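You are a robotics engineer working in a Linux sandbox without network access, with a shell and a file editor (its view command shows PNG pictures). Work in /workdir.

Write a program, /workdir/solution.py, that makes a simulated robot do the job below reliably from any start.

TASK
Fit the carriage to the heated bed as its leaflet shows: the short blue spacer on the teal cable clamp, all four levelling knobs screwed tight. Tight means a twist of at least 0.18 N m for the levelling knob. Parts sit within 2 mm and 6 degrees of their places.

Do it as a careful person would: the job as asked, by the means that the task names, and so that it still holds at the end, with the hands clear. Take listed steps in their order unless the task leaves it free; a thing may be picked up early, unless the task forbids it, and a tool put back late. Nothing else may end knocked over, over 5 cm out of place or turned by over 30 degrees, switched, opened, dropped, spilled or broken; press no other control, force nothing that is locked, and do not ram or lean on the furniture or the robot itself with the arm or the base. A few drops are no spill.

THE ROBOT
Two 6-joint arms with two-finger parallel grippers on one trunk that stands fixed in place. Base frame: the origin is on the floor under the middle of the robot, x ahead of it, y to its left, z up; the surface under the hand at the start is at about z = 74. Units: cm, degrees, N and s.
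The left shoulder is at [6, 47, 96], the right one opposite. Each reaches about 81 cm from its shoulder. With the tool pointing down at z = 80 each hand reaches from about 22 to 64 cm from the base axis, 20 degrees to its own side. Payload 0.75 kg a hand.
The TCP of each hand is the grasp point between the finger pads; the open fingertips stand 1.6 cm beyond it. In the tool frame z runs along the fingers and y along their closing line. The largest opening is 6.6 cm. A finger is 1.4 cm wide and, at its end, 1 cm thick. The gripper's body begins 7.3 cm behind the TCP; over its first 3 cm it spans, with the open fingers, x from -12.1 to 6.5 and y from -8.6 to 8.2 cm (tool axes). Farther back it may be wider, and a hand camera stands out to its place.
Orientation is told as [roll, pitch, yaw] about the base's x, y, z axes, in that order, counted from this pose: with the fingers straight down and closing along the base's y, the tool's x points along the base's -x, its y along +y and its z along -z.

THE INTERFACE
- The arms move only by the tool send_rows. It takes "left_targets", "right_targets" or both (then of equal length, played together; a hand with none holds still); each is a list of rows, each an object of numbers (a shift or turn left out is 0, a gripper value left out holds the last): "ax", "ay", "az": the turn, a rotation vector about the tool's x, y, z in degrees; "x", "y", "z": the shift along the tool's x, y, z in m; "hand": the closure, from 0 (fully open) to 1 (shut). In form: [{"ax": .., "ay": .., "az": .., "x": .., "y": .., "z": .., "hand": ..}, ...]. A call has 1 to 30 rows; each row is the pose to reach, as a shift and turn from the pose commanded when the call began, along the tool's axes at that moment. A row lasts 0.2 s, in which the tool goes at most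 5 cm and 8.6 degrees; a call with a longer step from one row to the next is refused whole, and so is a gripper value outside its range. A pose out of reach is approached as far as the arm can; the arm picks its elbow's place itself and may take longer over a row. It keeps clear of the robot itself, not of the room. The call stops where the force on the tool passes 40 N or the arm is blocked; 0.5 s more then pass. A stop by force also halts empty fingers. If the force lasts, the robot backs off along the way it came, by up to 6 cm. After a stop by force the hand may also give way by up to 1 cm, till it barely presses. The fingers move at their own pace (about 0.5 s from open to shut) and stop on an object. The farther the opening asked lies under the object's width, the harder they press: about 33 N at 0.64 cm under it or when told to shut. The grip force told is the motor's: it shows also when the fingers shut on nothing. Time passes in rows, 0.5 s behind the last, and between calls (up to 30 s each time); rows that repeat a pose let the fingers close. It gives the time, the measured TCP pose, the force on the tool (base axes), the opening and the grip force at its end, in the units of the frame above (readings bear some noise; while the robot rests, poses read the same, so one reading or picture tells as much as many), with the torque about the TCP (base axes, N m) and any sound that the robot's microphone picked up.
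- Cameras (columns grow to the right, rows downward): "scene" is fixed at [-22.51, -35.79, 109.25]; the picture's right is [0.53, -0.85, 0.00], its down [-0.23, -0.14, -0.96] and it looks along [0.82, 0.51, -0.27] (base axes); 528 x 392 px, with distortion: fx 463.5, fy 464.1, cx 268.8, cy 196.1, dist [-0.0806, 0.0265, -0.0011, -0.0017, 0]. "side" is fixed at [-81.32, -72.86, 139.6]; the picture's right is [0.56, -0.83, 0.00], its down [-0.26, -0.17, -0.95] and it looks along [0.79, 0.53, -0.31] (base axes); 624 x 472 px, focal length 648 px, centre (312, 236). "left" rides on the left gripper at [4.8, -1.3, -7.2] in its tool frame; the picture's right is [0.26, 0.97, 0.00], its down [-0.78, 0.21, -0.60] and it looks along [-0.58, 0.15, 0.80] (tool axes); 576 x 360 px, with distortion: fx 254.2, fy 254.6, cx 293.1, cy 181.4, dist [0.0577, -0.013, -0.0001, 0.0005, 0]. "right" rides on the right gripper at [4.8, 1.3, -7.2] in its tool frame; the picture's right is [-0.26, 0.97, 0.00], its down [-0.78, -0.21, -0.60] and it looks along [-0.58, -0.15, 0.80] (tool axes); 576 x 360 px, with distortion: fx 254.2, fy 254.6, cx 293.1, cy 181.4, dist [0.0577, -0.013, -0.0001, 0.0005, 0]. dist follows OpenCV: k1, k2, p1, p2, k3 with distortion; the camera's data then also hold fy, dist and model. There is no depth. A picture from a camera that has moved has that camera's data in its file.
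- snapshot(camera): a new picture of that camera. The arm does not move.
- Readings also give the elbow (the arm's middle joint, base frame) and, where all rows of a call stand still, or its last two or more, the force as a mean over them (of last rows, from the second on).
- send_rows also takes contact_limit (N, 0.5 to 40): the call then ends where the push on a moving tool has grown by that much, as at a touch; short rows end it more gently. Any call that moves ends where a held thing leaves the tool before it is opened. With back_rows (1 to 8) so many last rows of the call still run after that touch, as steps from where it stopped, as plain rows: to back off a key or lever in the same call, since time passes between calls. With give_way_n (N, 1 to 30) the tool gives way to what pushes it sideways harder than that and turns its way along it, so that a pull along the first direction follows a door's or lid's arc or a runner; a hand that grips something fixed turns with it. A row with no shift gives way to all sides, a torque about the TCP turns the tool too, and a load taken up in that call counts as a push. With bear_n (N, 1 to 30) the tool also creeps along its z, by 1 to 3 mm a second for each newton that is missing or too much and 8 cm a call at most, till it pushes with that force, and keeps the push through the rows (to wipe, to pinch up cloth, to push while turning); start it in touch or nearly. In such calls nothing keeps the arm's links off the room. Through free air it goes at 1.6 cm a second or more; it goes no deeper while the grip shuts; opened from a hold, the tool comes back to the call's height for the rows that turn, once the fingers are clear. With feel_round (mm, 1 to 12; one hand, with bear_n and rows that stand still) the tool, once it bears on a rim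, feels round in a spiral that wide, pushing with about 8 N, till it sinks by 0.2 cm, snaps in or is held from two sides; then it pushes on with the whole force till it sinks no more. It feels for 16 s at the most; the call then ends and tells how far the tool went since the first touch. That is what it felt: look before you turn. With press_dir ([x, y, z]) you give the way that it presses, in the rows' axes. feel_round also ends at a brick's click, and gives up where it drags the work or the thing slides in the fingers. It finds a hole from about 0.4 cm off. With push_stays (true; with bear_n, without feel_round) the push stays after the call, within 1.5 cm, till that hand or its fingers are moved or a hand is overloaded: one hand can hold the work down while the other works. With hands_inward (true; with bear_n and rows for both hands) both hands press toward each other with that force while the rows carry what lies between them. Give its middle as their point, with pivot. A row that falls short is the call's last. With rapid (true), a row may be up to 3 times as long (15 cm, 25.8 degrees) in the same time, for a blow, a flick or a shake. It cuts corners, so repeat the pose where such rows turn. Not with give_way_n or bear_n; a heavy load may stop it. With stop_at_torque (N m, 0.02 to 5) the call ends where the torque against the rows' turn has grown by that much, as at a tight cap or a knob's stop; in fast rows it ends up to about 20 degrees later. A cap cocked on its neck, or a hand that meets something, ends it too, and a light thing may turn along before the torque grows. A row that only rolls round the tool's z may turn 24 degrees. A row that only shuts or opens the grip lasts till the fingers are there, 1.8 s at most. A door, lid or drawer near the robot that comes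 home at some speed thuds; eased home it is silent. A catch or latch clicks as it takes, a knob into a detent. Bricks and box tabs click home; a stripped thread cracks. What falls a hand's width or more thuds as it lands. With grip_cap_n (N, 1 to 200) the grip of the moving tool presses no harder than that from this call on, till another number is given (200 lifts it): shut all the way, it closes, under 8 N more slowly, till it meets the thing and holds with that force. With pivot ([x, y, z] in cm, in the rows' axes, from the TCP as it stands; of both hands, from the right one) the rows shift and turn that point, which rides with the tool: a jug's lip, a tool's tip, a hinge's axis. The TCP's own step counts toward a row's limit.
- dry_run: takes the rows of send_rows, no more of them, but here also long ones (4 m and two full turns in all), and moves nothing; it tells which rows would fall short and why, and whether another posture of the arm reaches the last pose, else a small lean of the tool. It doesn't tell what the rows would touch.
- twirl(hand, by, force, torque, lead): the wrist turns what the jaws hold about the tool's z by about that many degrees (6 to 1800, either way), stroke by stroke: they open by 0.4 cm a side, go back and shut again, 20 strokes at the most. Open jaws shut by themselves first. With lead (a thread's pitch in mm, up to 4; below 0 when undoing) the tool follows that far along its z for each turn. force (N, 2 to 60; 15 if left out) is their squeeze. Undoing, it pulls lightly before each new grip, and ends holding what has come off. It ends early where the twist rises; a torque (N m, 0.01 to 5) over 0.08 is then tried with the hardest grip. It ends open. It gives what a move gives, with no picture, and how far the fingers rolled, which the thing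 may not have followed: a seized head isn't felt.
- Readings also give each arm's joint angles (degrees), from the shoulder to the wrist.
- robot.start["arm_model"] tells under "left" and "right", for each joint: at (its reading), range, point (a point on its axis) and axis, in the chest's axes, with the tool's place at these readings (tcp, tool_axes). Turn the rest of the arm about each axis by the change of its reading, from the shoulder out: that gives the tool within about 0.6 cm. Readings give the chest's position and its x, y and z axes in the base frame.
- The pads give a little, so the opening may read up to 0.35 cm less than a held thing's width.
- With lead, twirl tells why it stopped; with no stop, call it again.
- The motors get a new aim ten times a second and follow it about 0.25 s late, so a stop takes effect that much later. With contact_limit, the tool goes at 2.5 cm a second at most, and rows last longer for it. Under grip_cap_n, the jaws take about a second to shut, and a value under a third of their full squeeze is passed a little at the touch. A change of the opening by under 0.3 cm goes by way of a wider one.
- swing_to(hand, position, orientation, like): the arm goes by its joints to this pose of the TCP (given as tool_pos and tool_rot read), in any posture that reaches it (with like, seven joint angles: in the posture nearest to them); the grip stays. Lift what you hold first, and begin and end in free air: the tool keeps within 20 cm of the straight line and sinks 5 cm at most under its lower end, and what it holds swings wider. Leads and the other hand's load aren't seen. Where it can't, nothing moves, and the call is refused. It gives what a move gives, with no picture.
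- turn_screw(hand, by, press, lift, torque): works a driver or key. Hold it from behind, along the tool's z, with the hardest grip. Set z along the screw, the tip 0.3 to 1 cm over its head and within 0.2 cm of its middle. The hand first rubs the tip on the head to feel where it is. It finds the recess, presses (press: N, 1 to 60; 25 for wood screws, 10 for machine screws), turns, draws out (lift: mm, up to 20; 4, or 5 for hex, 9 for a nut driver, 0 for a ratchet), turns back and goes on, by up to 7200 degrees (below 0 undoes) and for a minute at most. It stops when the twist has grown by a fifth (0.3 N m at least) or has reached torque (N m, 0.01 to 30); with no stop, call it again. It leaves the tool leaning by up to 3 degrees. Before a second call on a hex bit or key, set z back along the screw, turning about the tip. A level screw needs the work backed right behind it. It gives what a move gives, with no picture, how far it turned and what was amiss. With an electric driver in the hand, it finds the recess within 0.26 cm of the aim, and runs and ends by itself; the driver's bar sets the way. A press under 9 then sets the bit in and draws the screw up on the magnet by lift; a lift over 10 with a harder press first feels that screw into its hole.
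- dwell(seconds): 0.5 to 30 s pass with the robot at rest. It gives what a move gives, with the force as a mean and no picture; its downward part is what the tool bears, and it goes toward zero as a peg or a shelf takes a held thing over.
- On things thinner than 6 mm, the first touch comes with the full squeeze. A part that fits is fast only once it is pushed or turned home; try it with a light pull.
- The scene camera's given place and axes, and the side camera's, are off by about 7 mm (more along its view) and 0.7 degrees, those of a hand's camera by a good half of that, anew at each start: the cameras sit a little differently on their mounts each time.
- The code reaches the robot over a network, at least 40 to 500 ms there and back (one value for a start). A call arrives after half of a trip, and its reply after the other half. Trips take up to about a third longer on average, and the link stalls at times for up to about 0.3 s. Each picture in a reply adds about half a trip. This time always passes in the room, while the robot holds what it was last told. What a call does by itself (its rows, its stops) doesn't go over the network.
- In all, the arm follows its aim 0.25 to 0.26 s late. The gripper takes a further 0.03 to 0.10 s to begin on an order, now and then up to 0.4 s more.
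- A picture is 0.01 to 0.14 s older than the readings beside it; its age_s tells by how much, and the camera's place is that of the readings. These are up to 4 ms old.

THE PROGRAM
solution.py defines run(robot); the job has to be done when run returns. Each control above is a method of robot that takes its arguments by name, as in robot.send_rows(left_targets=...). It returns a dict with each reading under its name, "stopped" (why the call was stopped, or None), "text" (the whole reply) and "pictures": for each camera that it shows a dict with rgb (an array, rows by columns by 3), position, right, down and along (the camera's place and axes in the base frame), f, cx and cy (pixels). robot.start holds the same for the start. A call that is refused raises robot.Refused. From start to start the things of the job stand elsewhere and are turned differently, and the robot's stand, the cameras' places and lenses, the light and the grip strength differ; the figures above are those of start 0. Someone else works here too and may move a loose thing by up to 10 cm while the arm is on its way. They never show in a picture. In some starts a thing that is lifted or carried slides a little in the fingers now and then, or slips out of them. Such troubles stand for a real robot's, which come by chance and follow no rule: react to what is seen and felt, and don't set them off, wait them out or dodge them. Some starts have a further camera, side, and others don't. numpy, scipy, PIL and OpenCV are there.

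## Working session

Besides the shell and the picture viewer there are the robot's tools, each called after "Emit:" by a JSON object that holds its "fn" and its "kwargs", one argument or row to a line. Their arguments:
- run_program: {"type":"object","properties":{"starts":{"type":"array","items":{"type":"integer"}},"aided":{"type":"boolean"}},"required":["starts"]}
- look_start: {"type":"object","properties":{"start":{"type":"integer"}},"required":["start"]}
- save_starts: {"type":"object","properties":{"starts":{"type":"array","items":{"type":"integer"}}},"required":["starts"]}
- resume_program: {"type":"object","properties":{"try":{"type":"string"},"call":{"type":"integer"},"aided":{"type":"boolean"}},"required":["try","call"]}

Start 0 reads:
t: 0.0
left_tool_pos: [34.08, 28.36, 107.47]
left_tool_rot: [0.2, 0.5, 0.0]
left_contact_force: [0.6, -0.1, -0.1]
left_wrist_torque: [0.01, -0.01, -0.01]
left_finger_gap: 6.6
left_gripper_force: 0.1
left_joint angles: [33.5, -3.9, 0.0, 91.7, 0.1, 92.7, 33.4]
left_elbow: [9.2, 44.91, 126.53]
right_tool_pos: [34.84, -6.23, 98.75]
right_tool_rot: [-0.6, 0.5, 0.2]
right_contact_force: [-0.3, -0.1, -0.8]
right_wrist_torque: [0.03, 0.03, 0.01]
right_finger_gap: 6.61
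right_gripper_force: 0.0
right_joint angles: [54.7, 30.1, 0.0, 60.4, 0.1, 90.3, 54.5]
right_elbow: [17.82, -30.48, 118.92]
chest position: [0.01, 0.02, 95.99]
chest axes: [[1.0, 0.0004, 0.0], [-0.0004, 1.0, 0.0], [0.0, 0.0, 1.0]]
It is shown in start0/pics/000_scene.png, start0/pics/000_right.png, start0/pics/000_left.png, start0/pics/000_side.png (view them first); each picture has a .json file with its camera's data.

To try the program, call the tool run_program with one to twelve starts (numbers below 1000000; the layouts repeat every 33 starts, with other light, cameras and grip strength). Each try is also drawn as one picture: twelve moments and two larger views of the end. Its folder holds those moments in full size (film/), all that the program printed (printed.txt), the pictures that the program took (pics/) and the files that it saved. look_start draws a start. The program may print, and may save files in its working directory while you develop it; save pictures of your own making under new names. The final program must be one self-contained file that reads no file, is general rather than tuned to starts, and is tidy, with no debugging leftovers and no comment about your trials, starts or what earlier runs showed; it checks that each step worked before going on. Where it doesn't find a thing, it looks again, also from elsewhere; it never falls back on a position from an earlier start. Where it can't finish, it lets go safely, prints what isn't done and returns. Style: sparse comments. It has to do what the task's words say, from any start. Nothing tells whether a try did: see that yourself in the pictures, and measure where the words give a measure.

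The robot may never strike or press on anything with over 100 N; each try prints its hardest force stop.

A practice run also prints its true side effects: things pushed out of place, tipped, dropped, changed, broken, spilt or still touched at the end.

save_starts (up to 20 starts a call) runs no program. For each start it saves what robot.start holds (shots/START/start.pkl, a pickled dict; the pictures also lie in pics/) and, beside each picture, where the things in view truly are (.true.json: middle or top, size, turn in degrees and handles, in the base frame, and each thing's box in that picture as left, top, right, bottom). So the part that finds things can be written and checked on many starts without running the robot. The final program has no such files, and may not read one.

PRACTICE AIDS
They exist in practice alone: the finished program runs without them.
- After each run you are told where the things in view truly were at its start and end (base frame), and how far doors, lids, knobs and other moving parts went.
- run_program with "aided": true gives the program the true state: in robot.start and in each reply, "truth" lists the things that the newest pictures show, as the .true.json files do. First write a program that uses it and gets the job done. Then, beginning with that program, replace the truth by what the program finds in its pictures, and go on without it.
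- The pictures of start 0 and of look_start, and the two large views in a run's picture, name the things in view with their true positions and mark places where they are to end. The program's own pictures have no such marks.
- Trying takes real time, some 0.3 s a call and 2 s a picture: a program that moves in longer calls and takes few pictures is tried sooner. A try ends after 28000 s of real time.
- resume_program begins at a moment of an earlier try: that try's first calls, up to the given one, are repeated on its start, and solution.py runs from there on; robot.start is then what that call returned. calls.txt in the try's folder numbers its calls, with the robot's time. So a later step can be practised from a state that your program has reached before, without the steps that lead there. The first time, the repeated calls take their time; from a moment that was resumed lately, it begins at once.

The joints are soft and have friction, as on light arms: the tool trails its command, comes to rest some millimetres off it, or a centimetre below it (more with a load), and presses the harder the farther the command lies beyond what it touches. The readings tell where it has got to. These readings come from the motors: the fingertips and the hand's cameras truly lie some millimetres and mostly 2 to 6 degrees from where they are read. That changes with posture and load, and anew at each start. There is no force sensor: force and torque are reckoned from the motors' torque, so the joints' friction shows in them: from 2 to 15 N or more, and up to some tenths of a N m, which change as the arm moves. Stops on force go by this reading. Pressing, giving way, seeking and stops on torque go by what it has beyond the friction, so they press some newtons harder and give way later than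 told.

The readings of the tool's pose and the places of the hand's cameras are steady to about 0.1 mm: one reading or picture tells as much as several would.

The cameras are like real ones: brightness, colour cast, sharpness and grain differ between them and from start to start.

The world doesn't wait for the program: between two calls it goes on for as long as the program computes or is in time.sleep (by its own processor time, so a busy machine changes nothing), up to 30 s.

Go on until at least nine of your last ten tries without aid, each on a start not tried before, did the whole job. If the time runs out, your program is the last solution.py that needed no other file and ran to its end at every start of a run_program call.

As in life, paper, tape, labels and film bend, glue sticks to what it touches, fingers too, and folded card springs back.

```bash
cd /workdir; ls -laR . | head -60; nproc; free -g; python3 -V; python3 -c "import cv2, scipy, numpy, PIL; print(cv2.__version__, scipy.__version__, numpy.__version__, PIL.__version__)"
```

```text
.:
total 16
drwxr-xr-x  4 agent agent 4096 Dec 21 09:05 .
drwxr-xr-x 22 root  root  4096 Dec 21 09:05 ..
drwxr-xr-x  2 agent agent 4096 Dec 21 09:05 pics
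drwxr-xr-x  3 agent agent 4096 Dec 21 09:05 start0

./pics:
total 8
drwxr-xr-x 2 agent agent 4096 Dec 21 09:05 .
drwxr-xr-x 4 agent agent 4096 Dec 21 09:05 ..

./start0:
total 12
drwxr-xr-x 3 agent agent 4096 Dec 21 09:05 .
drwxr-xr-x 4 agent agent 4096 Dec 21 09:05 ..
drwxr-xr-x 2 agent agent 4096 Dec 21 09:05 pics

./start0/pics:
total 1132
drwxr-xr-x 2 agent agent   4096 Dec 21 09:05 .
drwxr-xr-x 3 agent agent   4096 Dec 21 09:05 ..
-rw-r--r-- 1 agent agent    273 Jan  1  1970 000_left.json
-rw-r--r-- 1 agent agent 257422 Jan  1  1970 000_left.png
-rw-r--r-- 1 agent agent    275 Jan  1  1970 000_right.json
-rw-r--r-- 1 agent agent 262820 Jan  1  1970 000_right.png
-rw-r--r-- 1 agent agent    277 Jan  1  1970 000_scene.json
-rw-r--r-- 1 agent agent 252230 Jan  1  1970 000_scene.png
-rw-r--r-- 1 agent agent    195 Jan  1  1970 000_side.json
-rw-r--r-- 1 agent agent 356306 Jan  1  1970 000_side.png
2
               total        used        free      shared  buff/cache   available
Mem:               3           0           3           0           0           3
Swap:              0           0           0
Python 3.13.15
4.12.0 1.16.1 2.3.5 12.3.0
```

View /workdir/start0/pics/000_scene.png

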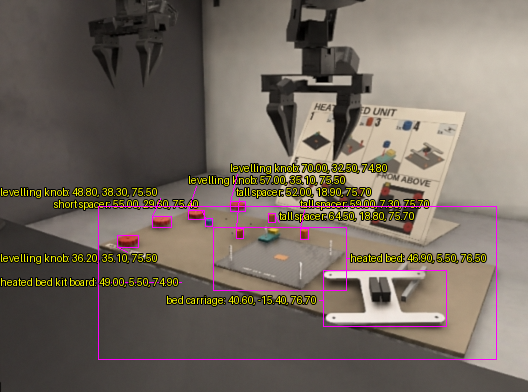

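View /workdir/start0/pics/000_right.png

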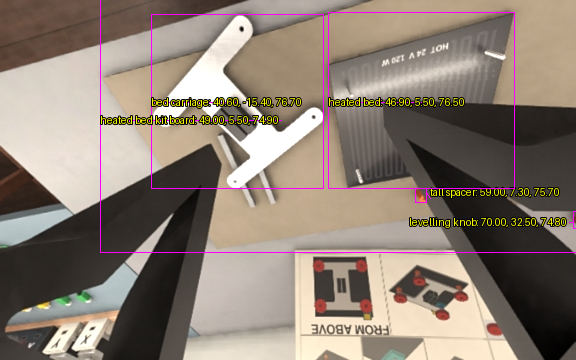

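View /workdir/start0/pics/000_left.png

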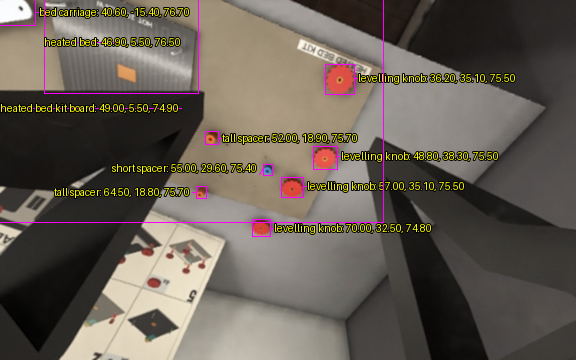

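View /workdir/start0/pics/000_side.png

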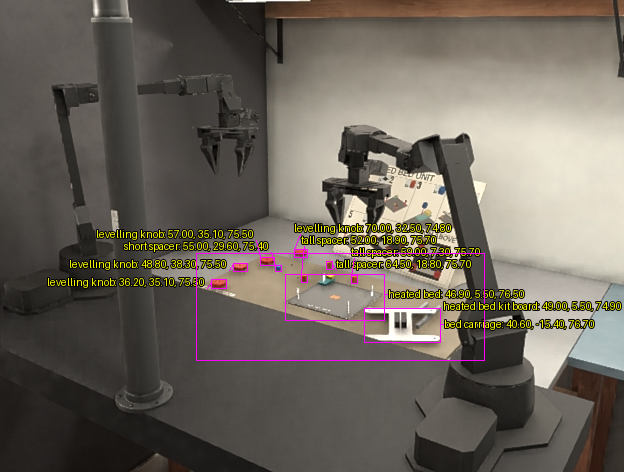

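Emit:
{"fn": "save_starts", "kwargs": {
  "starts": [0,1,2,3,4,5,6,7,8,9,10,11,12,13,14,15,16,17,18,19]
}}

```text
shots/0: start.pkl, pics/000_scene.true.json, pics/000_right.true.json, pics/000_left.true.json, pics/000_side.true.json
shots/1: start.pkl, pics/000_scene.true.json, pics/000_right.true.json, pics/000_left.true.json, pics/000_side.true.json
shots/2: start.pkl, pics/000_scene.true.json, pics/000_right.true.json, pics/000_left.true.json, pics/000_side.true.json
shots/3: start.pkl, pics/000_scene.true.json, pics/000_right.true.json, pics/000_left.true.json, pics/000_side.true.json
shots/4: start.pkl, pics/000_scene.true.json, pics/000_right.true.json, pics/000_left.true.json, pics/000_side.true.json
shots/5: start.pkl, pics/000_scene.true.json, pics/000_right.true.json, pics/000_left.true.json, pics/000_side.true.json
shots/6: start.pkl, pics/000_scene.true.json, pics/000_right.true.json, pics/000_left.true.json, pics/000_side.true.json
shots/7: start.pkl, pics/000_scene.true.json, pics/000_right.true.json, pics/000_left.true.json, pics/000_side.true.json
shots/8: start.pkl, pics/000_scene.true.json, pics/000_right.true.json, pics/000_left.true.json, pics/000_side.true.json
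shots/9: start.pkl, pics/000_scene.true.json, pics/000_right.true.json, pics/000_left.true.json, pics/000_side.true.json
shots/10: start.pkl, pics/000_scene.true.json, pics/000_right.true.json, pics/000_left.true.json, pics/000_side.true.json
shots/11: start.pkl, pics/000_scene.true.json, pics/000_right.true.json, pics/000_left.true.json, pics/000_side.true.json
shots/12: start.pkl, pics/000_scene.true.json, pics/000_right.true.json, pics/000_left.true.json, pics/000_side.true.json
shots/13: start.pkl, pics/000_scene.true.json, pics/000_right.true.json, pics/000_left.true.json, pics/000_side.true.json
shots/14: start.pkl, pics/000_scene.true.json, pics/000_right.true.json, pics/000_left.true.json, pics/000_side.true.json
shots/15: start.pkl, pics/000_scene.true.json, pics/000_right.true.json, pics/000_left.true.json, pics/000_side.true.json
shots/16: start.pkl, pics/000_scene.true.json, pics/000_right.true.json, pics/000_left.true.json, pics/000_side.true.json
shots/17: start.pkl, pics/000_scene.true.json, pics/000_right.true.json, pics/000_left.true.json, pics/000_side.true.json
shots/18: start.pkl, pics/000_scene.true.json, pics/000_right.true.json, pics/000_left.true.json, pics/000_side.true.json
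shots/19: start.pkl, pics/000_scene.true.json, pics/000_right.true.json, pics/000_left.true.json, pics/000_side.true.json
```

```bash
cd /workdir; cat start0/pics/*.json; ls -R shots | head -40
```

```text
{"position": [29.23, 27.1, 114.75], "right": [-0.2552, 0.9669, 0.0066], "down": [0.7816, 0.2022, 0.5901], "along": [0.5692, 0.1557, -0.8073], "f": 254.2, "cx": 293.1, "cy": 181.4, "fy": 254.6, "dist": [0.0577, -0.013, -0.0001, 0.0005, 0], "model": "radial", "age_s": 0.028}{"position": [29.92, -5.03, 106.12], "right": [0.2539, 0.9671, -0.0128], "down": [0.782, -0.1975, 0.5911], "along": [0.5691, -0.1601, -0.8065], "f": 254.2, "cx": 293.1, "cy": 181.4, "fy": 254.6, "dist": [0.0577, -0.013, -0.0001, 0.0005, 0], "model": "radial", "age_s": 0.051}{"position": [-22.51, -35.79, 109.25], "right": [0.5265, -0.8502, 0.0], "down": [-0.232, -0.1436, -0.9621], "along": [0.8179, 0.5065, -0.2728], "f": 463.5, "cx": 268.8, "cy": 196.1, "fy": 464.1, "dist": [-0.0806, 0.0265, -0.0011, -0.0017, 0], "model": "radial", "age_s": 0.078}{"position": [-81.32, -72.86, 139.6], "right": [0.5578, -0.83, 0.0], "down": [-0.2563, -0.1723, -0.9511], "along": [0.7894, 0.5306, -0.3088], "f": 648.4, "cx": 312.0, "cy": 236.0, "age_s": 0.115}shots:
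0
1
10
11
12
13
14
15
16
17
18
19
2
3
4
5
6
7
8
9

shots/0:
pics
start.pkl

shots/0/pics:
000_left.json
000_left.png
000_left.true.json
000_right.json
000_right.png
000_right.true.json
000_scene.json
000_scene.png
000_scene.true.json
000_side.json
000_side.png
000_side.true.json
```

```bash
cd /workdir; cat shots/0/pics/000_scene.true.json; echo; python3 -c "
import pickle, pprint
d=pickle.load(open('shots/0/start.pkl','rb'))
for k,v in d.items():
    if k=='pictures':
        for c,p in v.items():
            print(c,{a:(b.shape if hasattr(b,'shape') else b) for a,b in p.items()})
    else:
        print(k, repr(v)[:3000])
"
```

```text
{"time_s": 0.0, "things": [{"name": "tall spacer", "centre": [64.5, 18.8, 75.7], "size": [1.6, 1.6, 1.8], "yaw": 18.0, "tilt": 0, "foot_top_z": [74.8, 76.6], "box": [268, 213, 275, 222]}, {"name": "tall spacer", "centre": [59.0, 7.3, 75.7], "size": [1.6, 1.6, 1.8], "yaw": 90.0, "tilt": 0, "foot_top_z": [74.8, 76.6], "box": [300, 228, 308, 239]}, {"name": "tall spacer", "centre": [52.0, 18.9, 75.7], "size": [1.6, 1.6, 1.8], "yaw": 91.0, "tilt": 0, "foot_top_z": [74.8, 76.6], "box": [236, 228, 243, 238]}, {"name": "short spacer", "centre": [55.0, 29.6, 75.4], "size": [1.6, 1.6, 1.2], "yaw": -34.0, "tilt": 0, "foot_top_z": [74.8, 76.0], "box": [205, 218, 212, 226]}, {"name": "bed carriage", "centre": [40.6, -15.4, 76.7], "size": [16.6, 14.2, 2.2], "yaw": 117.0, "tilt": 6, "foot_top_z": [74.5, 78.9], "box": [323, 270, 446, 326]}, {"name": "levelling knob", "centre": [48.8, 38.3, 75.5], "size": [3.9, 3.9, 1.5], "yaw": 53.0, "tilt": 0, "foot_top_z": [74.8, 76.3], "box": [152, 216, 171, 227]}, {"name": "levelling knob", "centre": [57.0, 35.1, 75.5], "size": [3.9, 3.9, 1.5], "yaw": -138.0, "tilt": 0, "foot_top_z": [74.8, 76.3], "box": [188, 210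, 204, 219]}, {"name": "levelling knob", "centre": [70.0, 32.5, 74.8], "size": [3.9, 3.9, 1.5], "yaw": -86.0, "tilt": 0, "foot_top_z": [74.0, 75.5], "box": [230, 201, 245, 211]}, {"name": "levelling knob", "centre": [36.2, 35.1, 75.5], "size": [3.9, 3.9, 1.5], "yaw": -125.0, "tilt": 0, "foot_top_z": [74.8, 76.3], "box": [117, 235, 138, 247]}, {"name": "heated bed", "centre": [46.9, 5.5, 76.5], "size": [18.0, 18.8, 3.4], "yaw": -90.0, "tilt": 0, "foot_top_z": [74.8, 78.1], "box": [213, 227, 346, 290]}, {"name": "heated bed kit board", "centre": [49.0, 5.5, 74.9], "size": [70.0, 32.0, 1.8], "yaw": -90.0, "tilt": 0, "foot_top_z": [74.0, 75.8], "box": [98, 206, 496, 359]}]}
stopped None
text 't: 0.0\nleft_tool_pos: [34.08, 28.36, 107.47]\nleft_tool_rot: [0.2, 0.5, 0.0]\nleft_contact_force: [0.6, -0.1, -0.1]\nleft_wrist_torque: [0.01, -0.01, -0.01]\nleft_finger_gap: 6.6\nleft_gripper_force: 0.1\nleft_joint angles: [33.5, -3.9, 0.0, 91.7, 0.1, 92.7, 33.4]\nleft_elbow: [9.2, 44.91, 126.53]\nright_tool_pos: [34.84, -6.23, 98.75]\nright_tool_rot: [-0.6, 0.5, 0.2]\nright_contact_force: [-0.3, -0.1, -0.8]\nright_wrist_torque: [0.03, 0.03, 0.01]\nright_finger_gap: 6.61\nright_gripper_force: 0.0\nright_joint angles: [54.7, 30.1, 0.0, 60.4, 0.1, 90.3, 54.5]\nright_elbow: [17.82, -30.48, 118.92]\nchest position: [0.01, 0.02, 95.99]\nchest axes: [[1.0, 0.0004, 0.0], [-0.0004, 1.0, 0.0], [0.0, 0.0, 1.0]]'
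t 0.0
left_tool_pos [34.08, 28.36, 107.47]
left_tool_rot [0.2, 0.5, 0.0]
left_contact_force [0.6, -0.1, -0.1]
left_wrist_torque [0.01, -0.01, -0.01]
left_finger_gap 6.6
left_gripper_force 0.1
left_joint angles [33.5, -3.9, 0.0, 91.7, 0.1, 92.7, 33.4]
left_elbow [9.2, 44.91, 126.53]
right_tool_pos [34.84, -6.23, 98.75]
right_tool_rot [-0.6, 0.5, 0.2]
right_contact_force [-0.3, -0.1, -0.8]
right_wrist_torque [0.03, 0.03, 0.01]
right_finger_gap 6.61
right_gripper_force 0.0
right_joint angles [54.7, 30.1, 0.0, 60.4, 0.1, 90.3, 54.5]
right_elbow [17.82, -30.48, 118.92]
chest position [0.01, 0.02, 95.99]
chest axes [[1.0, 0.0004, 0.0], [-0.0004, 1.0, 0.0], [0.0, 0.0, 1.0]]
scene {'position': (3,), 'right': (3,), 'down': (3,), 'along': (3,), 'f': 463.5, 'cx': 268.8, 'cy': 196.1, 'fy': 464.1, 'dist': (5,), 'model': 'radial', 'age_s': 0.078, 'rgb': (392, 528, 3)}
right {'position': (3,), 'right': (3,), 'down': (3,), 'along': (3,), 'f': 254.2, 'cx': 293.1, 'cy': 181.4, 'fy': 254.6, 'dist': (5,), 'model': 'radial', 'age_s': 0.051, 'rgb': (360, 576, 3)}
left {'position': (3,), 'right': (3,), 'down': (3,), 'along': (3,), 'f': 254.2, 'cx': 293.1, 'cy': 181.4, 'fy': 254.6, 'dist': (5,), 'model': 'radial', 'age_s': 0.028, 'rgb': (360, 576, 3)}
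side {'position': (3,), 'right': (3,), 'down': (3,), 'along': (3,), 'f': 648.4, 'cx': 312.0, 'cy': 236.0, 'age_s': 0.115, 'rgb': (472, 624, 3)}
arm_model {'left': {'at': [33.51, -3.85, 0.0, 91.75, 0.11, 92.65, 33.44], 'range': [[-175.0, 175.0], [-104.0, 70.0], [0.0, 0.0], [2.0, 178.0], [-175.0, 175.0], [-105.0, 126.0], [-175.0, 175.0]], 'point': [[6.0, 47.0, -4.81], [6.0, 47.0, 0.0], [6.0, 47.0, 0.0], [9.27, 44.83, 30.33], [25.94, 33.8, 31.07], [34.27, 28.28, 31.44], [34.17, 28.32, 20.96]], 'axis': [[0.0, 0.0, -1.0], [0.5521, 0.8338, 0.0], [0.0, 0.0, 0.0], [0.5521, 0.8338, 0.0], [-0.8332, 0.5518, -0.0368], [0.5522, 0.8337, -0.0018], [0.009, -0.0037, 1.0]], 'slides': [False, False, False, False, False, False, False], 'tcp': [34.1, 28.35, 11.46], 'tool_axes': [[-1.0, 0.0006, 0.0082], [0.0006, 1.0, 0.0037], [-0.0082, 0.0037, -1.0]]}, 'right': {'at': [54.69, 30.11, 0.0, 60.37, 0.07, 90.35, 54.52], 'range': [[-175.0, 175.0], [-104.0, 70.0], [0.0, 0.0], [2.0, 178.0], [-175.0, 175.0], [-105.0, 126.0], [-175.0, 175.0]], 'point': [[6.0, -47.0, -4.8], [6.0, -47.0, 0.0], [6.0, -47.0, 0.0], [17.68, -30.51, 22.96], [29.23, -14.19, 22.79], [35.01, -6.03, 22.71], [34.91, -6.15, 12.24]], 'axis': [[0.0, 0.0, 1.0], [-0.8161, 0.5779, 0.0], [0.0, 0.0, 0.0], [-0.8161, 0.5779, 0.0], [0.5779, 0.8161, -0.0084], [-0.8161, 0.5779, 0.0013], [-0.0094, -0.0111, -0.9999]], 'slides': [False, False, False, False, False, False, False], 'tcp': [34.83, -6.25, 2.74], 'tool_axes': [[-1.0, -0.0023, 0.0087], [-0.0024, 0.9999, -0.0111], [-0.0086, -0.0111, -0.9999]]}}
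```

Emit:
{"fn": "save_starts", "kwargs": {
  "starts": [20,21,22,23,24,25,26,27,28,29,30,31,32]
}}

```text
shots/20: start.pkl, pics/000_scene.true.json, pics/000_right.true.json, pics/000_left.true.json, pics/000_side.true.json
shots/21: start.pkl, pics/000_scene.true.json, pics/000_right.true.json, pics/000_left.true.json, pics/000_side.true.json
shots/22: start.pkl, pics/000_scene.true.json, pics/000_right.true.json, pics/000_left.true.json, pics/000_side.true.json
shots/23: start.pkl, pics/000_scene.true.json, pics/000_right.true.json, pics/000_left.true.json, pics/000_side.true.json
shots/24: start.pkl, pics/000_scene.true.json, pics/000_right.true.json, pics/000_left.true.json, pics/000_side.true.json
shots/25: start.pkl, pics/000_scene.true.json, pics/000_right.true.json, pics/000_left.true.json, pics/000_side.true.json
shots/26: start.pkl, pics/000_scene.true.json, pics/000_right.true.json, pics/000_left.true.json, pics/000_side.true.json
shots/27: start.pkl, pics/000_scene.true.json, pics/000_right.true.json, pics/000_left.true.json, pics/000_side.true.json
shots/28: start.pkl, pics/000_scene.true.json, pics/000_right.true.json, pics/000_left.true.json, pics/000_side.true.json
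shots/29: start.pkl, pics/000_scene.true.json, pics/000_right.true.json, pics/000_left.true.json, pics/000_side.true.json
shots/30: start.pkl, pics/000_scene.true.json, pics/000_right.true.json, pics/000_left.true.json, pics/000_side.true.json
shots/31: start.pkl, pics/000_scene.true.json, pics/000_right.true.json, pics/000_left.true.json, pics/000_side.true.json
shots/32: start.pkl, pics/000_scene.true.json, pics/000_right.true.json, pics/000_left.true.json, pics/000_side.true.json
```

```bash
cd /workdir; mkdir -p tmp; cat > tmp/a.py <<'E'
import pickle, json, glob, numpy as np, cv2
for s in range(33):
    th={}
    for f in glob.glob(f'shots/{s}/pics/*.true.json'):
        for t in json.load(open(f))['things']:
            th[(t['name'],tuple(t['centre']))]=t
    d=pickle.load(open(f'shots/{s}/start.pkl','rb'))
    print('---',s, d['left_tool_pos'], d['right_tool_pos'], d['chest position'], list(d['pictures']))
    for k,t in sorted(th.items()):
        print('   ',t['name'],t['centre'],t['size'],t['yaw'],t['tilt'],t['foot_top_z'])
E
python3 tmp/a.py | head -150
```

```text
--- 0 [34.08, 28.36, 107.47] [34.84, -6.23, 98.75] [0.01, 0.02, 95.99] ['scene', 'right', 'left', 'side']
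    bed carriage [40.6, -15.4, 76.7] [16.6, 14.2, 2.2] 117.0 6 [74.5, 78.9]
    heated bed [46.9, 5.5, 76.5] [18.0, 18.8, 3.4] -90.0 0 [74.8, 78.1]
    heated bed kit board [49.0, 5.5, 74.9] [70.0, 32.0, 1.8] -90.0 0 [74.0, 75.8]
    levelling knob [36.2, 35.1, 75.5] [3.9, 3.9, 1.5] -125.0 0 [74.8, 76.3]
    levelling knob [48.8, 38.3, 75.5] [3.9, 3.9, 1.5] 53.0 0 [74.8, 76.3]
    levelling knob [57.0, 35.1, 75.5] [3.9, 3.9, 1.5] -138.0 0 [74.8, 76.3]
    levelling knob [70.0, 32.5, 74.8] [3.9, 3.9, 1.5] -86.0 0 [74.0, 75.5]
    short spacer [55.0, 29.6, 75.4] [1.6, 1.6, 1.2] -34.0 0 [74.8, 76.0]
    tall spacer [52.0, 18.9, 75.7] [1.6, 1.6, 1.8] 91.0 0 [74.8, 76.6]
    tall spacer [59.0, 7.3, 75.7] [1.6, 1.6, 1.8] 90.0 0 [74.8, 76.6]
    tall spacer [64.5, 18.8, 75.7] [1.6, 1.6, 1.8] 18.0 0 [74.8, 76.6]
--- 1 [31.49, 16.27, 103.95] [33.31, -11.98, 102.3] [0.01, -0.01, 96.0] ['scene', 'right', 'left', 'side']
    bed carriage [42.6, -30.8, 76.3] [16.6, 14.2, 2.2] 157.0 5 [74.2, 78.3]
    heated bed [41.9, 0.5, 76.5] [18.0, 18.8, 3.4] -90.0 0 [74.8, 78.1]
    heated bed kit board [44.0, 0.5, 74.9] [70.0, 32.0, 1.8] -90.0 0 [74.0, 75.8]
    levelling knob [27.0, 17.7, 74.9] [3.9, 3.9, 1.5] -167.0 11 [73.7, 76.0]
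    levelling knob [40.7, 17.6, 75.5] [3.9, 3.9, 1.5] -63.0 0 [74.8, 76.3]
    levelling knob [42.8, 30.6, 75.5] [3.9, 3.9, 1.5] 179.0 0 [74.8, 76.3]
    levelling knob [58.4, 5.6, 75.5] [3.9, 3.9, 1.5] 16.0 0 [74.8, 76.3]
    short spacer [50.6, 23.9, 75.4] [1.6, 1.6, 1.2] -66.0 0 [74.8, 76.0]
    tall spacer [26.1, 26.7, 74.8] [1.6, 1.6, 1.8] -89.0 90 [73.8, 75.8]
    tall spacer [53.7, -2.4, 75.7] [1.6, 1.6, 1.8] -128.0 0 [74.8, 76.6]
    tall spacer [57.1, -5.4, 75.7] [1.6, 1.6, 1.8] -86.0 0 [74.8, 76.6]
--- 2 [35.21, 22.59, 102.2] [28.81, -3.65, 108.14] [0.0, 0.0, 96.01] ['scene', 'right', 'left', 'side']
    bed carriage [53.5, -25.4, 76.8] [16.6, 14.2, 2.2] 14.0 6 [74.8, 78.8]
    heated bed [51.9, 0.5, 76.5] [18.0, 18.8, 3.4] -90.0 0 [74.8, 78.1]
    heated bed kit board [54.0, 0.5, 74.9] [70.0, 32.0, 1.8] -90.0 0 [74.0, 75.8]
    levelling knob [38.8, 20.5, 75.5] [3.9, 3.9, 1.5] -86.0 0 [74.8, 76.3]
    levelling knob [46.5, 32.2, 75.5] [3.9, 3.9, 1.5] 146.0 0 [74.8, 76.3]
    levelling knob [47.7, 13.2, 75.5] [3.9, 3.9, 1.5] -108.0 0 [74.8, 76.3]
    levelling knob [64.4, 32.4, 75.5] [3.9, 3.9, 1.5] 178.0 0 [74.8, 76.3]
    short spacer [64.5, -8.6, 75.4] [1.6, 1.6, 1.2] -47.0 0 [74.8, 76.0]
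    tall spacer [36.5, 12.9, 74.9] [1.6, 1.6, 1.8] 86.0 0 [74.0, 75.8]
    tall spacer [58.3, 28.7, 75.7] [1.6, 1.6, 1.8] 100.0 0 [74.8, 76.6]
    tall spacer [68.4, 27.8, 75.7] [1.6, 1.6, 1.8] -97.0 0 [74.8, 76.6]
--- 3 [35.28, 22.38, 102.25] [28.66, -4.22, 102.62] [-0.01, 0.01, 95.98] ['scene', 'right', 'left', 'side']
    bed carriage [35.0, -18.4, 76.6] [16.6, 14.2, 2.2] -115.0 6 [74.5, 78.8]
    heated bed [41.9, 5.5, 76.5] [18.0, 18.8, 3.4] -90.0 0 [74.8, 78.1]
    heated bed kit board [44.0, 5.5, 74.9] [70.0, 32.0, 1.8] -90.0 0 [74.0, 75.8]
    levelling knob [27.1, 22.6, 74.9] [3.9, 3.9, 1.5] -120.0 11 [73.6, 76.1]
    levelling knob [33.5, 22.2, 75.5] [3.9, 3.9, 1.5] -11.0 0 [74.8, 76.3]
    levelling knob [54.6, 22.4, 75.5] [3.9, 3.9, 1.5] 168.0 0 [74.8, 76.3]
    levelling knob [59.7, 28.6, 75.5] [3.9, 3.9, 1.5] -76.0 0 [74.8, 76.3]
    short spacer [52.0, 31.3, 75.4] [1.6, 1.6, 1.2] 50.0 0 [74.8, 76.0]
    tall spacer [43.5, 26.0, 75.7] [1.6, 1.6, 1.8] 142.0 0 [74.8, 76.6]
    tall spacer [56.5, -1.4, 75.7] [1.6, 1.6, 1.8] -109.0 0 [74.8, 76.6]
    tall spacer [56.5, 6.3, 75.7] [1.6, 1.6, 1.8] 132.0 0 [74.8, 76.6]
--- 4 [44.09, 29.74, 101.2] [28.14, -6.91, 103.86] [0.0, -0.01, 96.0] ['scene', 'right', 'left', 'side']
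    bed carriage [44.0, -18.2, 76.9] [16.6, 14.2, 2.2] -17.0 0 [75.8, 78.0]
    heated bed [46.9, 5.5, 76.5] [18.0, 18.8, 3.4] -90.0 0 [74.8, 78.1]
    heated bed kit board [49.0, 5.5, 74.9] [70.0, 32.0, 1.8] -90.0 0 [74.0, 75.8]
    levelling knob [32.2, 26.9, 75.2] [3.9, 3.9, 1.5] 100.0 31 [73.4, 77.1]
    levelling knob [32.5, 35.3, 75.3] [3.9, 3.9, 1.5] 114.0 35 [73.2, 77.5]
    levelling knob [44.3, 22.1, 75.5] [3.9, 3.9, 1.5] -71.0 0 [74.8, 76.3]
    levelling knob [53.9, 28.4, 75.5] [3.9, 3.9, 1.5] -108.0 0 [74.8, 76.3]
    short spacer [38.4, 38.9, 75.4] [1.6, 1.6, 1.2] -71.0 0 [74.8, 76.0]
    tall spacer [31.0, 13.9, 74.8] [1.6, 1.6, 1.8] -90.0 90 [73.8, 75.8]
    tall spacer [59.4, 10.8, 75.7] [1.6, 1.6, 1.8] -153.0 0 [74.8, 76.6]
    tall spacer [60.3, 36.4, 75.7] [1.6, 1.6, 1.8] -41.0 0 [74.8, 76.6]
--- 5 [36.34, 20.71, 102.75] [27.63, -8.66, 105.45] [0.01, 0.01, 95.99] ['scene', 'right', 'left', 'side']
    bed carriage [33.9, -18.9, 76.5] [16.6, 14.2, 2.2] -76.0 6 [74.5, 78.6]
    heated bed [41.9, 5.5, 76.5] [18.0, 18.8, 3.4] -90.0 0 [74.8, 78.1]
    heated bed kit board [44.0, 5.5, 74.9] [70.0, 32.0, 1.8] -90.0 0 [74.0, 75.8]
    levelling knob [28.8, 21.5, 75.5] [3.9, 3.9, 1.5] 18.0 0 [74.8, 76.3]
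    levelling knob [38.1, 37.7, 75.5] [3.9, 3.9, 1.5] 41.0 0 [74.8, 76.3]
    levelling knob [55.5, 10.4, 75.5] [3.9, 3.9, 1.5] 72.0 0 [74.8, 76.3]
    levelling knob [64.9, 32.6, 74.8] [3.9, 3.9, 1.5] -81.0 0 [74.0, 75.5]
    short spacer [46.0, 35.3, 75.4] [1.6, 1.6, 1.2] -28.0 0 [74.8, 76.0]
    tall spacer [35.8, 24.0, 75.7] [1.6, 1.6, 1.8] 172.0 0 [74.8, 76.6]
    tall spacer [50.7, 37.9, 75.7] [1.6, 1.6, 1.8] -139.0 0 [74.8, 76.6]
    tall spacer [53.7, -8.6, 75.7] [1.6, 1.6, 1.8] -168.0 0 [74.8, 76.6]
--- 6 [30.77, 17.56, 107.56] [35.11, -4.12, 95.48] [0.01, -0.01, 96.0] ['scene', 'right', 'left', 'side']
    bed carriage [50.8, -22.7, 76.6] [16.6, 14.2, 2.2] 6.0 5 [74.7, 78.4]
    heated bed [41.9, 5.5, 76.5] [18.0, 18.8, 3.4] -90.0 0 [74.8, 78.1]
    heated bed kit board [44.0, 5.5, 74.9] [70.0, 32.0, 1.8] -90.0 0 [74.0, 75.8]
    heated bed leaflet [75.8, -3.3, 87.3] [42.0, 19.3, 26.5] -87.0 0 [74.0, 100.5]
    levelling knob [43.0, 30.7, 75.5] [3.9, 3.9, 1.5] -23.0 0 [74.8, 76.3]
    levelling knob [56.4, 5.2, 75.5] [3.9, 3.9, 1.5] 70.0 0 [74.8, 76.3]
    levelling knob [58.6, 18.2, 75.5] [3.9, 3.9, 1.5] -150.0 0 [74.8, 76.3]
    levelling knob [60.8, 26.6, 75.2] [3.9, 3.9, 1.5] -5.0 31 [73.5, 76.9]
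    short spacer [39.2, 35.7, 75.4] [1.6, 1.6, 1.2] 83.0 0 [74.8, 76.0]
    tall spacer [29.2, 7.6, 75.7] [1.6, 1.6, 1.8] -162.0 0 [74.8, 76.6]
    tall spacer [36.6, 27.4, 75.7] [1.6, 1.6, 1.8] 8.0 0 [74.8, 76.6]
    tall spacer [41.1, 23.7, 75.7] [1.6, 1.6, 1.8] 60.0 0 [74.8, 76.6]
--- 7 [38.89, 24.61, 101.97] [34.9, -5.6, 99.21] [0.02, -0.01, 96.01] ['scene', 'right', 'left', 'side']
    bed carriage [39.2, -21.1, 76.9] [16.6, 14.2, 2.2] -101.0 0 [75.8, 78.0]
    heated bed [41.9, 0.5, 76.5] [18.0, 18.8, 3.4] -90.0 0 [74.8, 78.1]
    heated bed kit board [44.0, 0.5, 74.9] [70.0, 32.0, 1.8] -90.0 0 [74.0, 75.8]
    heated bed leaflet [73.7, -0.2, 87.3] [42.0, 19.3, 26.5] -89.0 0 [74.0, 100.5]
    levelling knob [31.7, 31.2, 75.5] [3.9, 3.9, 1.5] 163.0 0 [74.8, 76.3]
    levelling knob [37.8, 23.9, 75.5] [3.9, 3.9, 1.5] -111.0 0 [74.8, 76.3]
    levelling knob [55.1, 28.3, 75.5] [3.9, 3.9, 1.5] -177.0 0 [74.8, 76.3]
    levelling knob [59.8, 17.6, 75.5] [3.9, 3.9, 1.5] 100.0 0 [74.8, 76.3]
    short spacer [54.2, 10.0, 75.4] [1.6, 1.6, 1.2] 114.0 0 [74.8, 76.0]
    tall spacer [39.5, 34.3, 75.7] [1.6, 1.6, 1.8] -125.0 0 [74.8, 76.6]
    tall spacer [48.2, 29.0, 75.7] [1.6, 1.6, 1.8] -141.0 0 [74.8, 76.6]
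    tall spacer [58.1, 8.5, 75.7] [1.6, 1.6, 1.8] -60.0 0 [74.8, 76.6]
--- 8 [38.23, 32.83, 102.6] [28.64, -4.68, 105.54] [-0.01, -0.01, 96.01] ['scene', 'right', 'left', 'side']
    bed carriage [38.6, -26.1, 76.7] [16.6, 14.2, 2.2] -158.0 5 [74.7, 78.7]
    heated bed [41.9, 0.5, 76.5] [18.0, 18.8, 3.4] -90.0 0 [74.8, 78.1]
    heated bed kit board [44.0, 0.5, 74.9] [70.0, 32.0, 1.8] -90.0 0 [74.0, 75.8]
    levelling knob [34.8, 20.2, 75.5] [3.9, 3.9, 1.5] -151.0 0 [74.8, 76.3]
    levelling knob [41.9, 13.4, 75.5] [3.9, 3.9, 1.5] -178.0 0 [74.8, 76.3]
    levelling knob [50.3, 30.9, 75.5] [3.9, 3.9, 1.5] -73.0 0 [74.8, 76.3]
    levelling knob [70.1, 23.7, 74.8] [3.9, 3.9, 1.5] -10.0 0 [74.0, 75.5]
    short spacer [46.1, 20.9, 75.4] [1.6, 1.6, 1.2] 13.0 0 [74.8, 76.0]
    tall spacer [26.1, 19.5, 74.9] [1.6, 1.6, 1.8] 45.0 0 [74.0, 75.8]
    tall spacer [53.5, 14.8, 75.7] [1.6, 1.6, 1.8] 131.0 0 [74.8, 76.6]
    tall spacer [56.8, 31.2, 75.7] [1.6, 1.6, 1.8] 39.0 0 [74.8, 76.6]
--- 9 [36.07, 21.16, 101.53] [28.53, -5.2, 106.87] [-0.0, -0.0, 95.99] ['scene', 'right', 'left', 'side']
    bed carriage [40.6, -24.7, 76.8] [16.6, 14.2, 2.2] 21.0 6 [74.8, 78.9]
    heated bed [41.9, 0.5, 76.5] [18.0, 18.8, 3.4] -90.0 0 [74.8, 78.1]
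    heated bed kit board [44.0, 0.5, 74.9] [70.0, 32.0, 1.8] -90.0 0 [74.0, 75.8]
    levelling knob [36.6, 33.3, 75.5] [3.9, 3.9, 1.5] 127.0 0 [74.8, 76.3]
    levelling knob [46.8, 25.8, 75.5] [3.9, 3.9, 1.5] -92.0 0 [74.8, 76.3]
    levelling knob [55.2, 31.4, 75.5] [3.9, 3.9, 1.5] 31.0 0 [74.8, 76.3]
    levelling knob [67.2, 26.9, 74.8] [3.9, 3.9, 1.5] -172.0 0 [74.0, 75.5]
    short spacer [26.5, 33.6, 74.6] [1.6, 1.6, 1.2] -177.0 0 [74.0, 75.2]
    tall spacer [34.7, 11.7, 75.7] [1.6, 1.6, 1.8] 169.0 0 [74.8, 76.6]
    tall spacer [52.2, 18.6, 75.7] [1.6, 1.6, 1.8] -179.0 0 [74.8, 76.6]
    tall spacer [54.4, 5.5, 75.7] [1.6, 1.6, 1.8] 27.0 0 [74.8, 76.6]
--- 10 [34.73, 38.49, 107.57] [28.82, 2.77, 98.69] [-0.0, -0.01, 96.02] ['scene', 'right', 'left', 'side']
    bed carriage [50.8, -13.1, 76.9] [16.6, 14.2, 2.2] -14.0 6 [74.8, 79.0]
    heated bed [41.9, 10.5, 76.5] [18.0, 18.8, 3.4] -90.0 0 [74.8, 78.1]
    heated bed kit board [44.0, 10.5, 74.9] [70.0, 32.0, 1.8] -90.0 0 [74.0, 75.8]
    levelling knob [41.7, 41.4, 75.5] [3.9, 3.9, 1.5] -152.0 0 [74.8, 76.3]
    levelling knob [46.8, 25.7, 75.5] [3.9, 3.9, 1.5] -145.0 0 [74.8, 76.3]
    levelling knob [48.3, 39.6, 75.5] [3.9, 3.9, 1.5] 171.0 0 [74.8, 76.3]
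    levelling knob [55.3, 17.5, 75.5] [3.9, 3.9, 1.5] 112.0 0 [74.8, 76.3]
    short spacer [26.2, 29.2, 74.6] [1.6, 1.6, 1.2] -118.0 0 [74.0, 75.2]
    tall spacer [26.7, 42.4, 74.8] [1.6, 1.6, 1.8] 88.0 90 [73.6, 75.9]
    tall spacer [33.1, 40.2, 75.7] [1.6, 1.6, 1.8] 145.0 0 [74.8, 76.6]
    tall spacer [41.0, 27.7, 75.7] [1.6, 1.6, 1.8] -110.0 0 [74.8, 76.6]
--- 11 [37.74, 18.05, 98.63] [31.99, -15.14, 101.63] [-0.0, -0.0, 96.0] ['scene', 'right', 'left', 'side']
    bed carriage [57.5, -25.9, 76.7] [16.6, 14.2, 2.2] 18.0 6 [74.8, 78.5]
    heated bed [46.9, 0.5, 76.5] [18.0, 18.8, 3.4] -90.0 0 [74.8, 78.1]
    heated bed kit board [49.0, 0.5, 74.9] [70.0, 32.0, 1.8] -90.0 0 [74.0, 75.8]
    levelling knob [41.8, 27.0, 75.5] [3.9, 3.9, 1.5] -81.0 0 [74.8, 76.3]
    levelling knob [53.3, 14.9, 75.5] [3.9, 3.9, 1.5] 164.0 0 [74.8, 76.3]
    levelling knob [54.0, 30.0, 75.5] [3.9, 3.9, 1.5] 77.0 0 [74.8, 76.3]
    levelling knob [60.9, 24.0, 75.5] [3.9, 3.9, 1.5] 94.0 0 [74.8, 76.3]
    short spacer [46.2, 19.2, 75.4] [1.6, 1.6, 1.2] -84.0 0 [74.8, 76.0]
    tall spacer [31.3, -2.8, 74.9] [1.6, 1.6, 1.8] -107.0 0 [74.0, 75.8]
    tall spacer [39.7, 32.2, 75.7] [1.6, 1.6, 1.8] -64.0 0 [74.8, 76.6]
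    tall spacer [62.5, -9.9, 75.7] [1.6, 1.6, 1.8] -24.0 0 [74.8, 76.6]
--- 12 [35.17, 22.74, 103.65] [33.16, -12.4, 103.75] [-0.01, -0.0, 96.0] ['scene', 'right', 'left', 'side']
    bed carriage [39.6, -23.1, 76.9] [16.6, 14.2, 2.2] 29.0 0 [75.8, 78.0]
    heated bed [41.9, 0.5, 76.5] [18.0, 18.8, 3.4] -90.0 0 [74.8, 78.1]
    heated bed kit board [44.0, 0.5, 74.9] [70.0, 32.0, 1.8] -90.0 0 [74.0, 75.8]Traceback (most recent call last):
  File "/workdir/tmp/a.py", line 10, in <module>
    print('   ',t['name'],t['centre'],t['size'],t['yaw'],t['tilt'],t['foot_top_z'])
    ~~~~~^^^^^^^^^^^^^^^^^^^^^^^^^^^^^^^^^^^^^^^^^^^^^^^^^^^^^^^^^^^^^^^^^^^^^^^^^^
BrokenPipeError: [Errno 32] Broken pipe
```

```bash
cd /workdir; cat > tmp/b.py <<'E'
import pickle, numpy as np, cv2
for cam in ['scene']:
  for k in range(3):
    ims=[]
    for s in range(k*12,k*12+12):
        if s>32: ims.append(np.zeros_like(ims[0])); continue
        d=pickle.load(open(f'shots/{s}/start.pkl','rb'))
        im=d['pictures'][cam]['rgb'][:,:,::-1].copy()
        im=cv2.resize(im,(528,392))
        cv2.putText(im,str(s),(5,25),0,0.9,(0,255,255),2)
        ims.append(im)
    cv2.imwrite(f'tmp/m_{cam}{k}.png',np.vstack([np.hstack(ims[i*3:i*3+3]) for i in range(4)]))
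d=pickle.load(open(f'shots/0/start.pkl','rb'))
im=d['pictures']['scene']['rgb'][:,:,::-1]
cv2.imwrite('tmp/z.png',cv2.resize(im[80:370,80:510],None,fx=3.5,fy=3.5,interpolation=cv2.INTER_CUBIC))
E
python3 tmp/b.py
```

```text
(no output)
```

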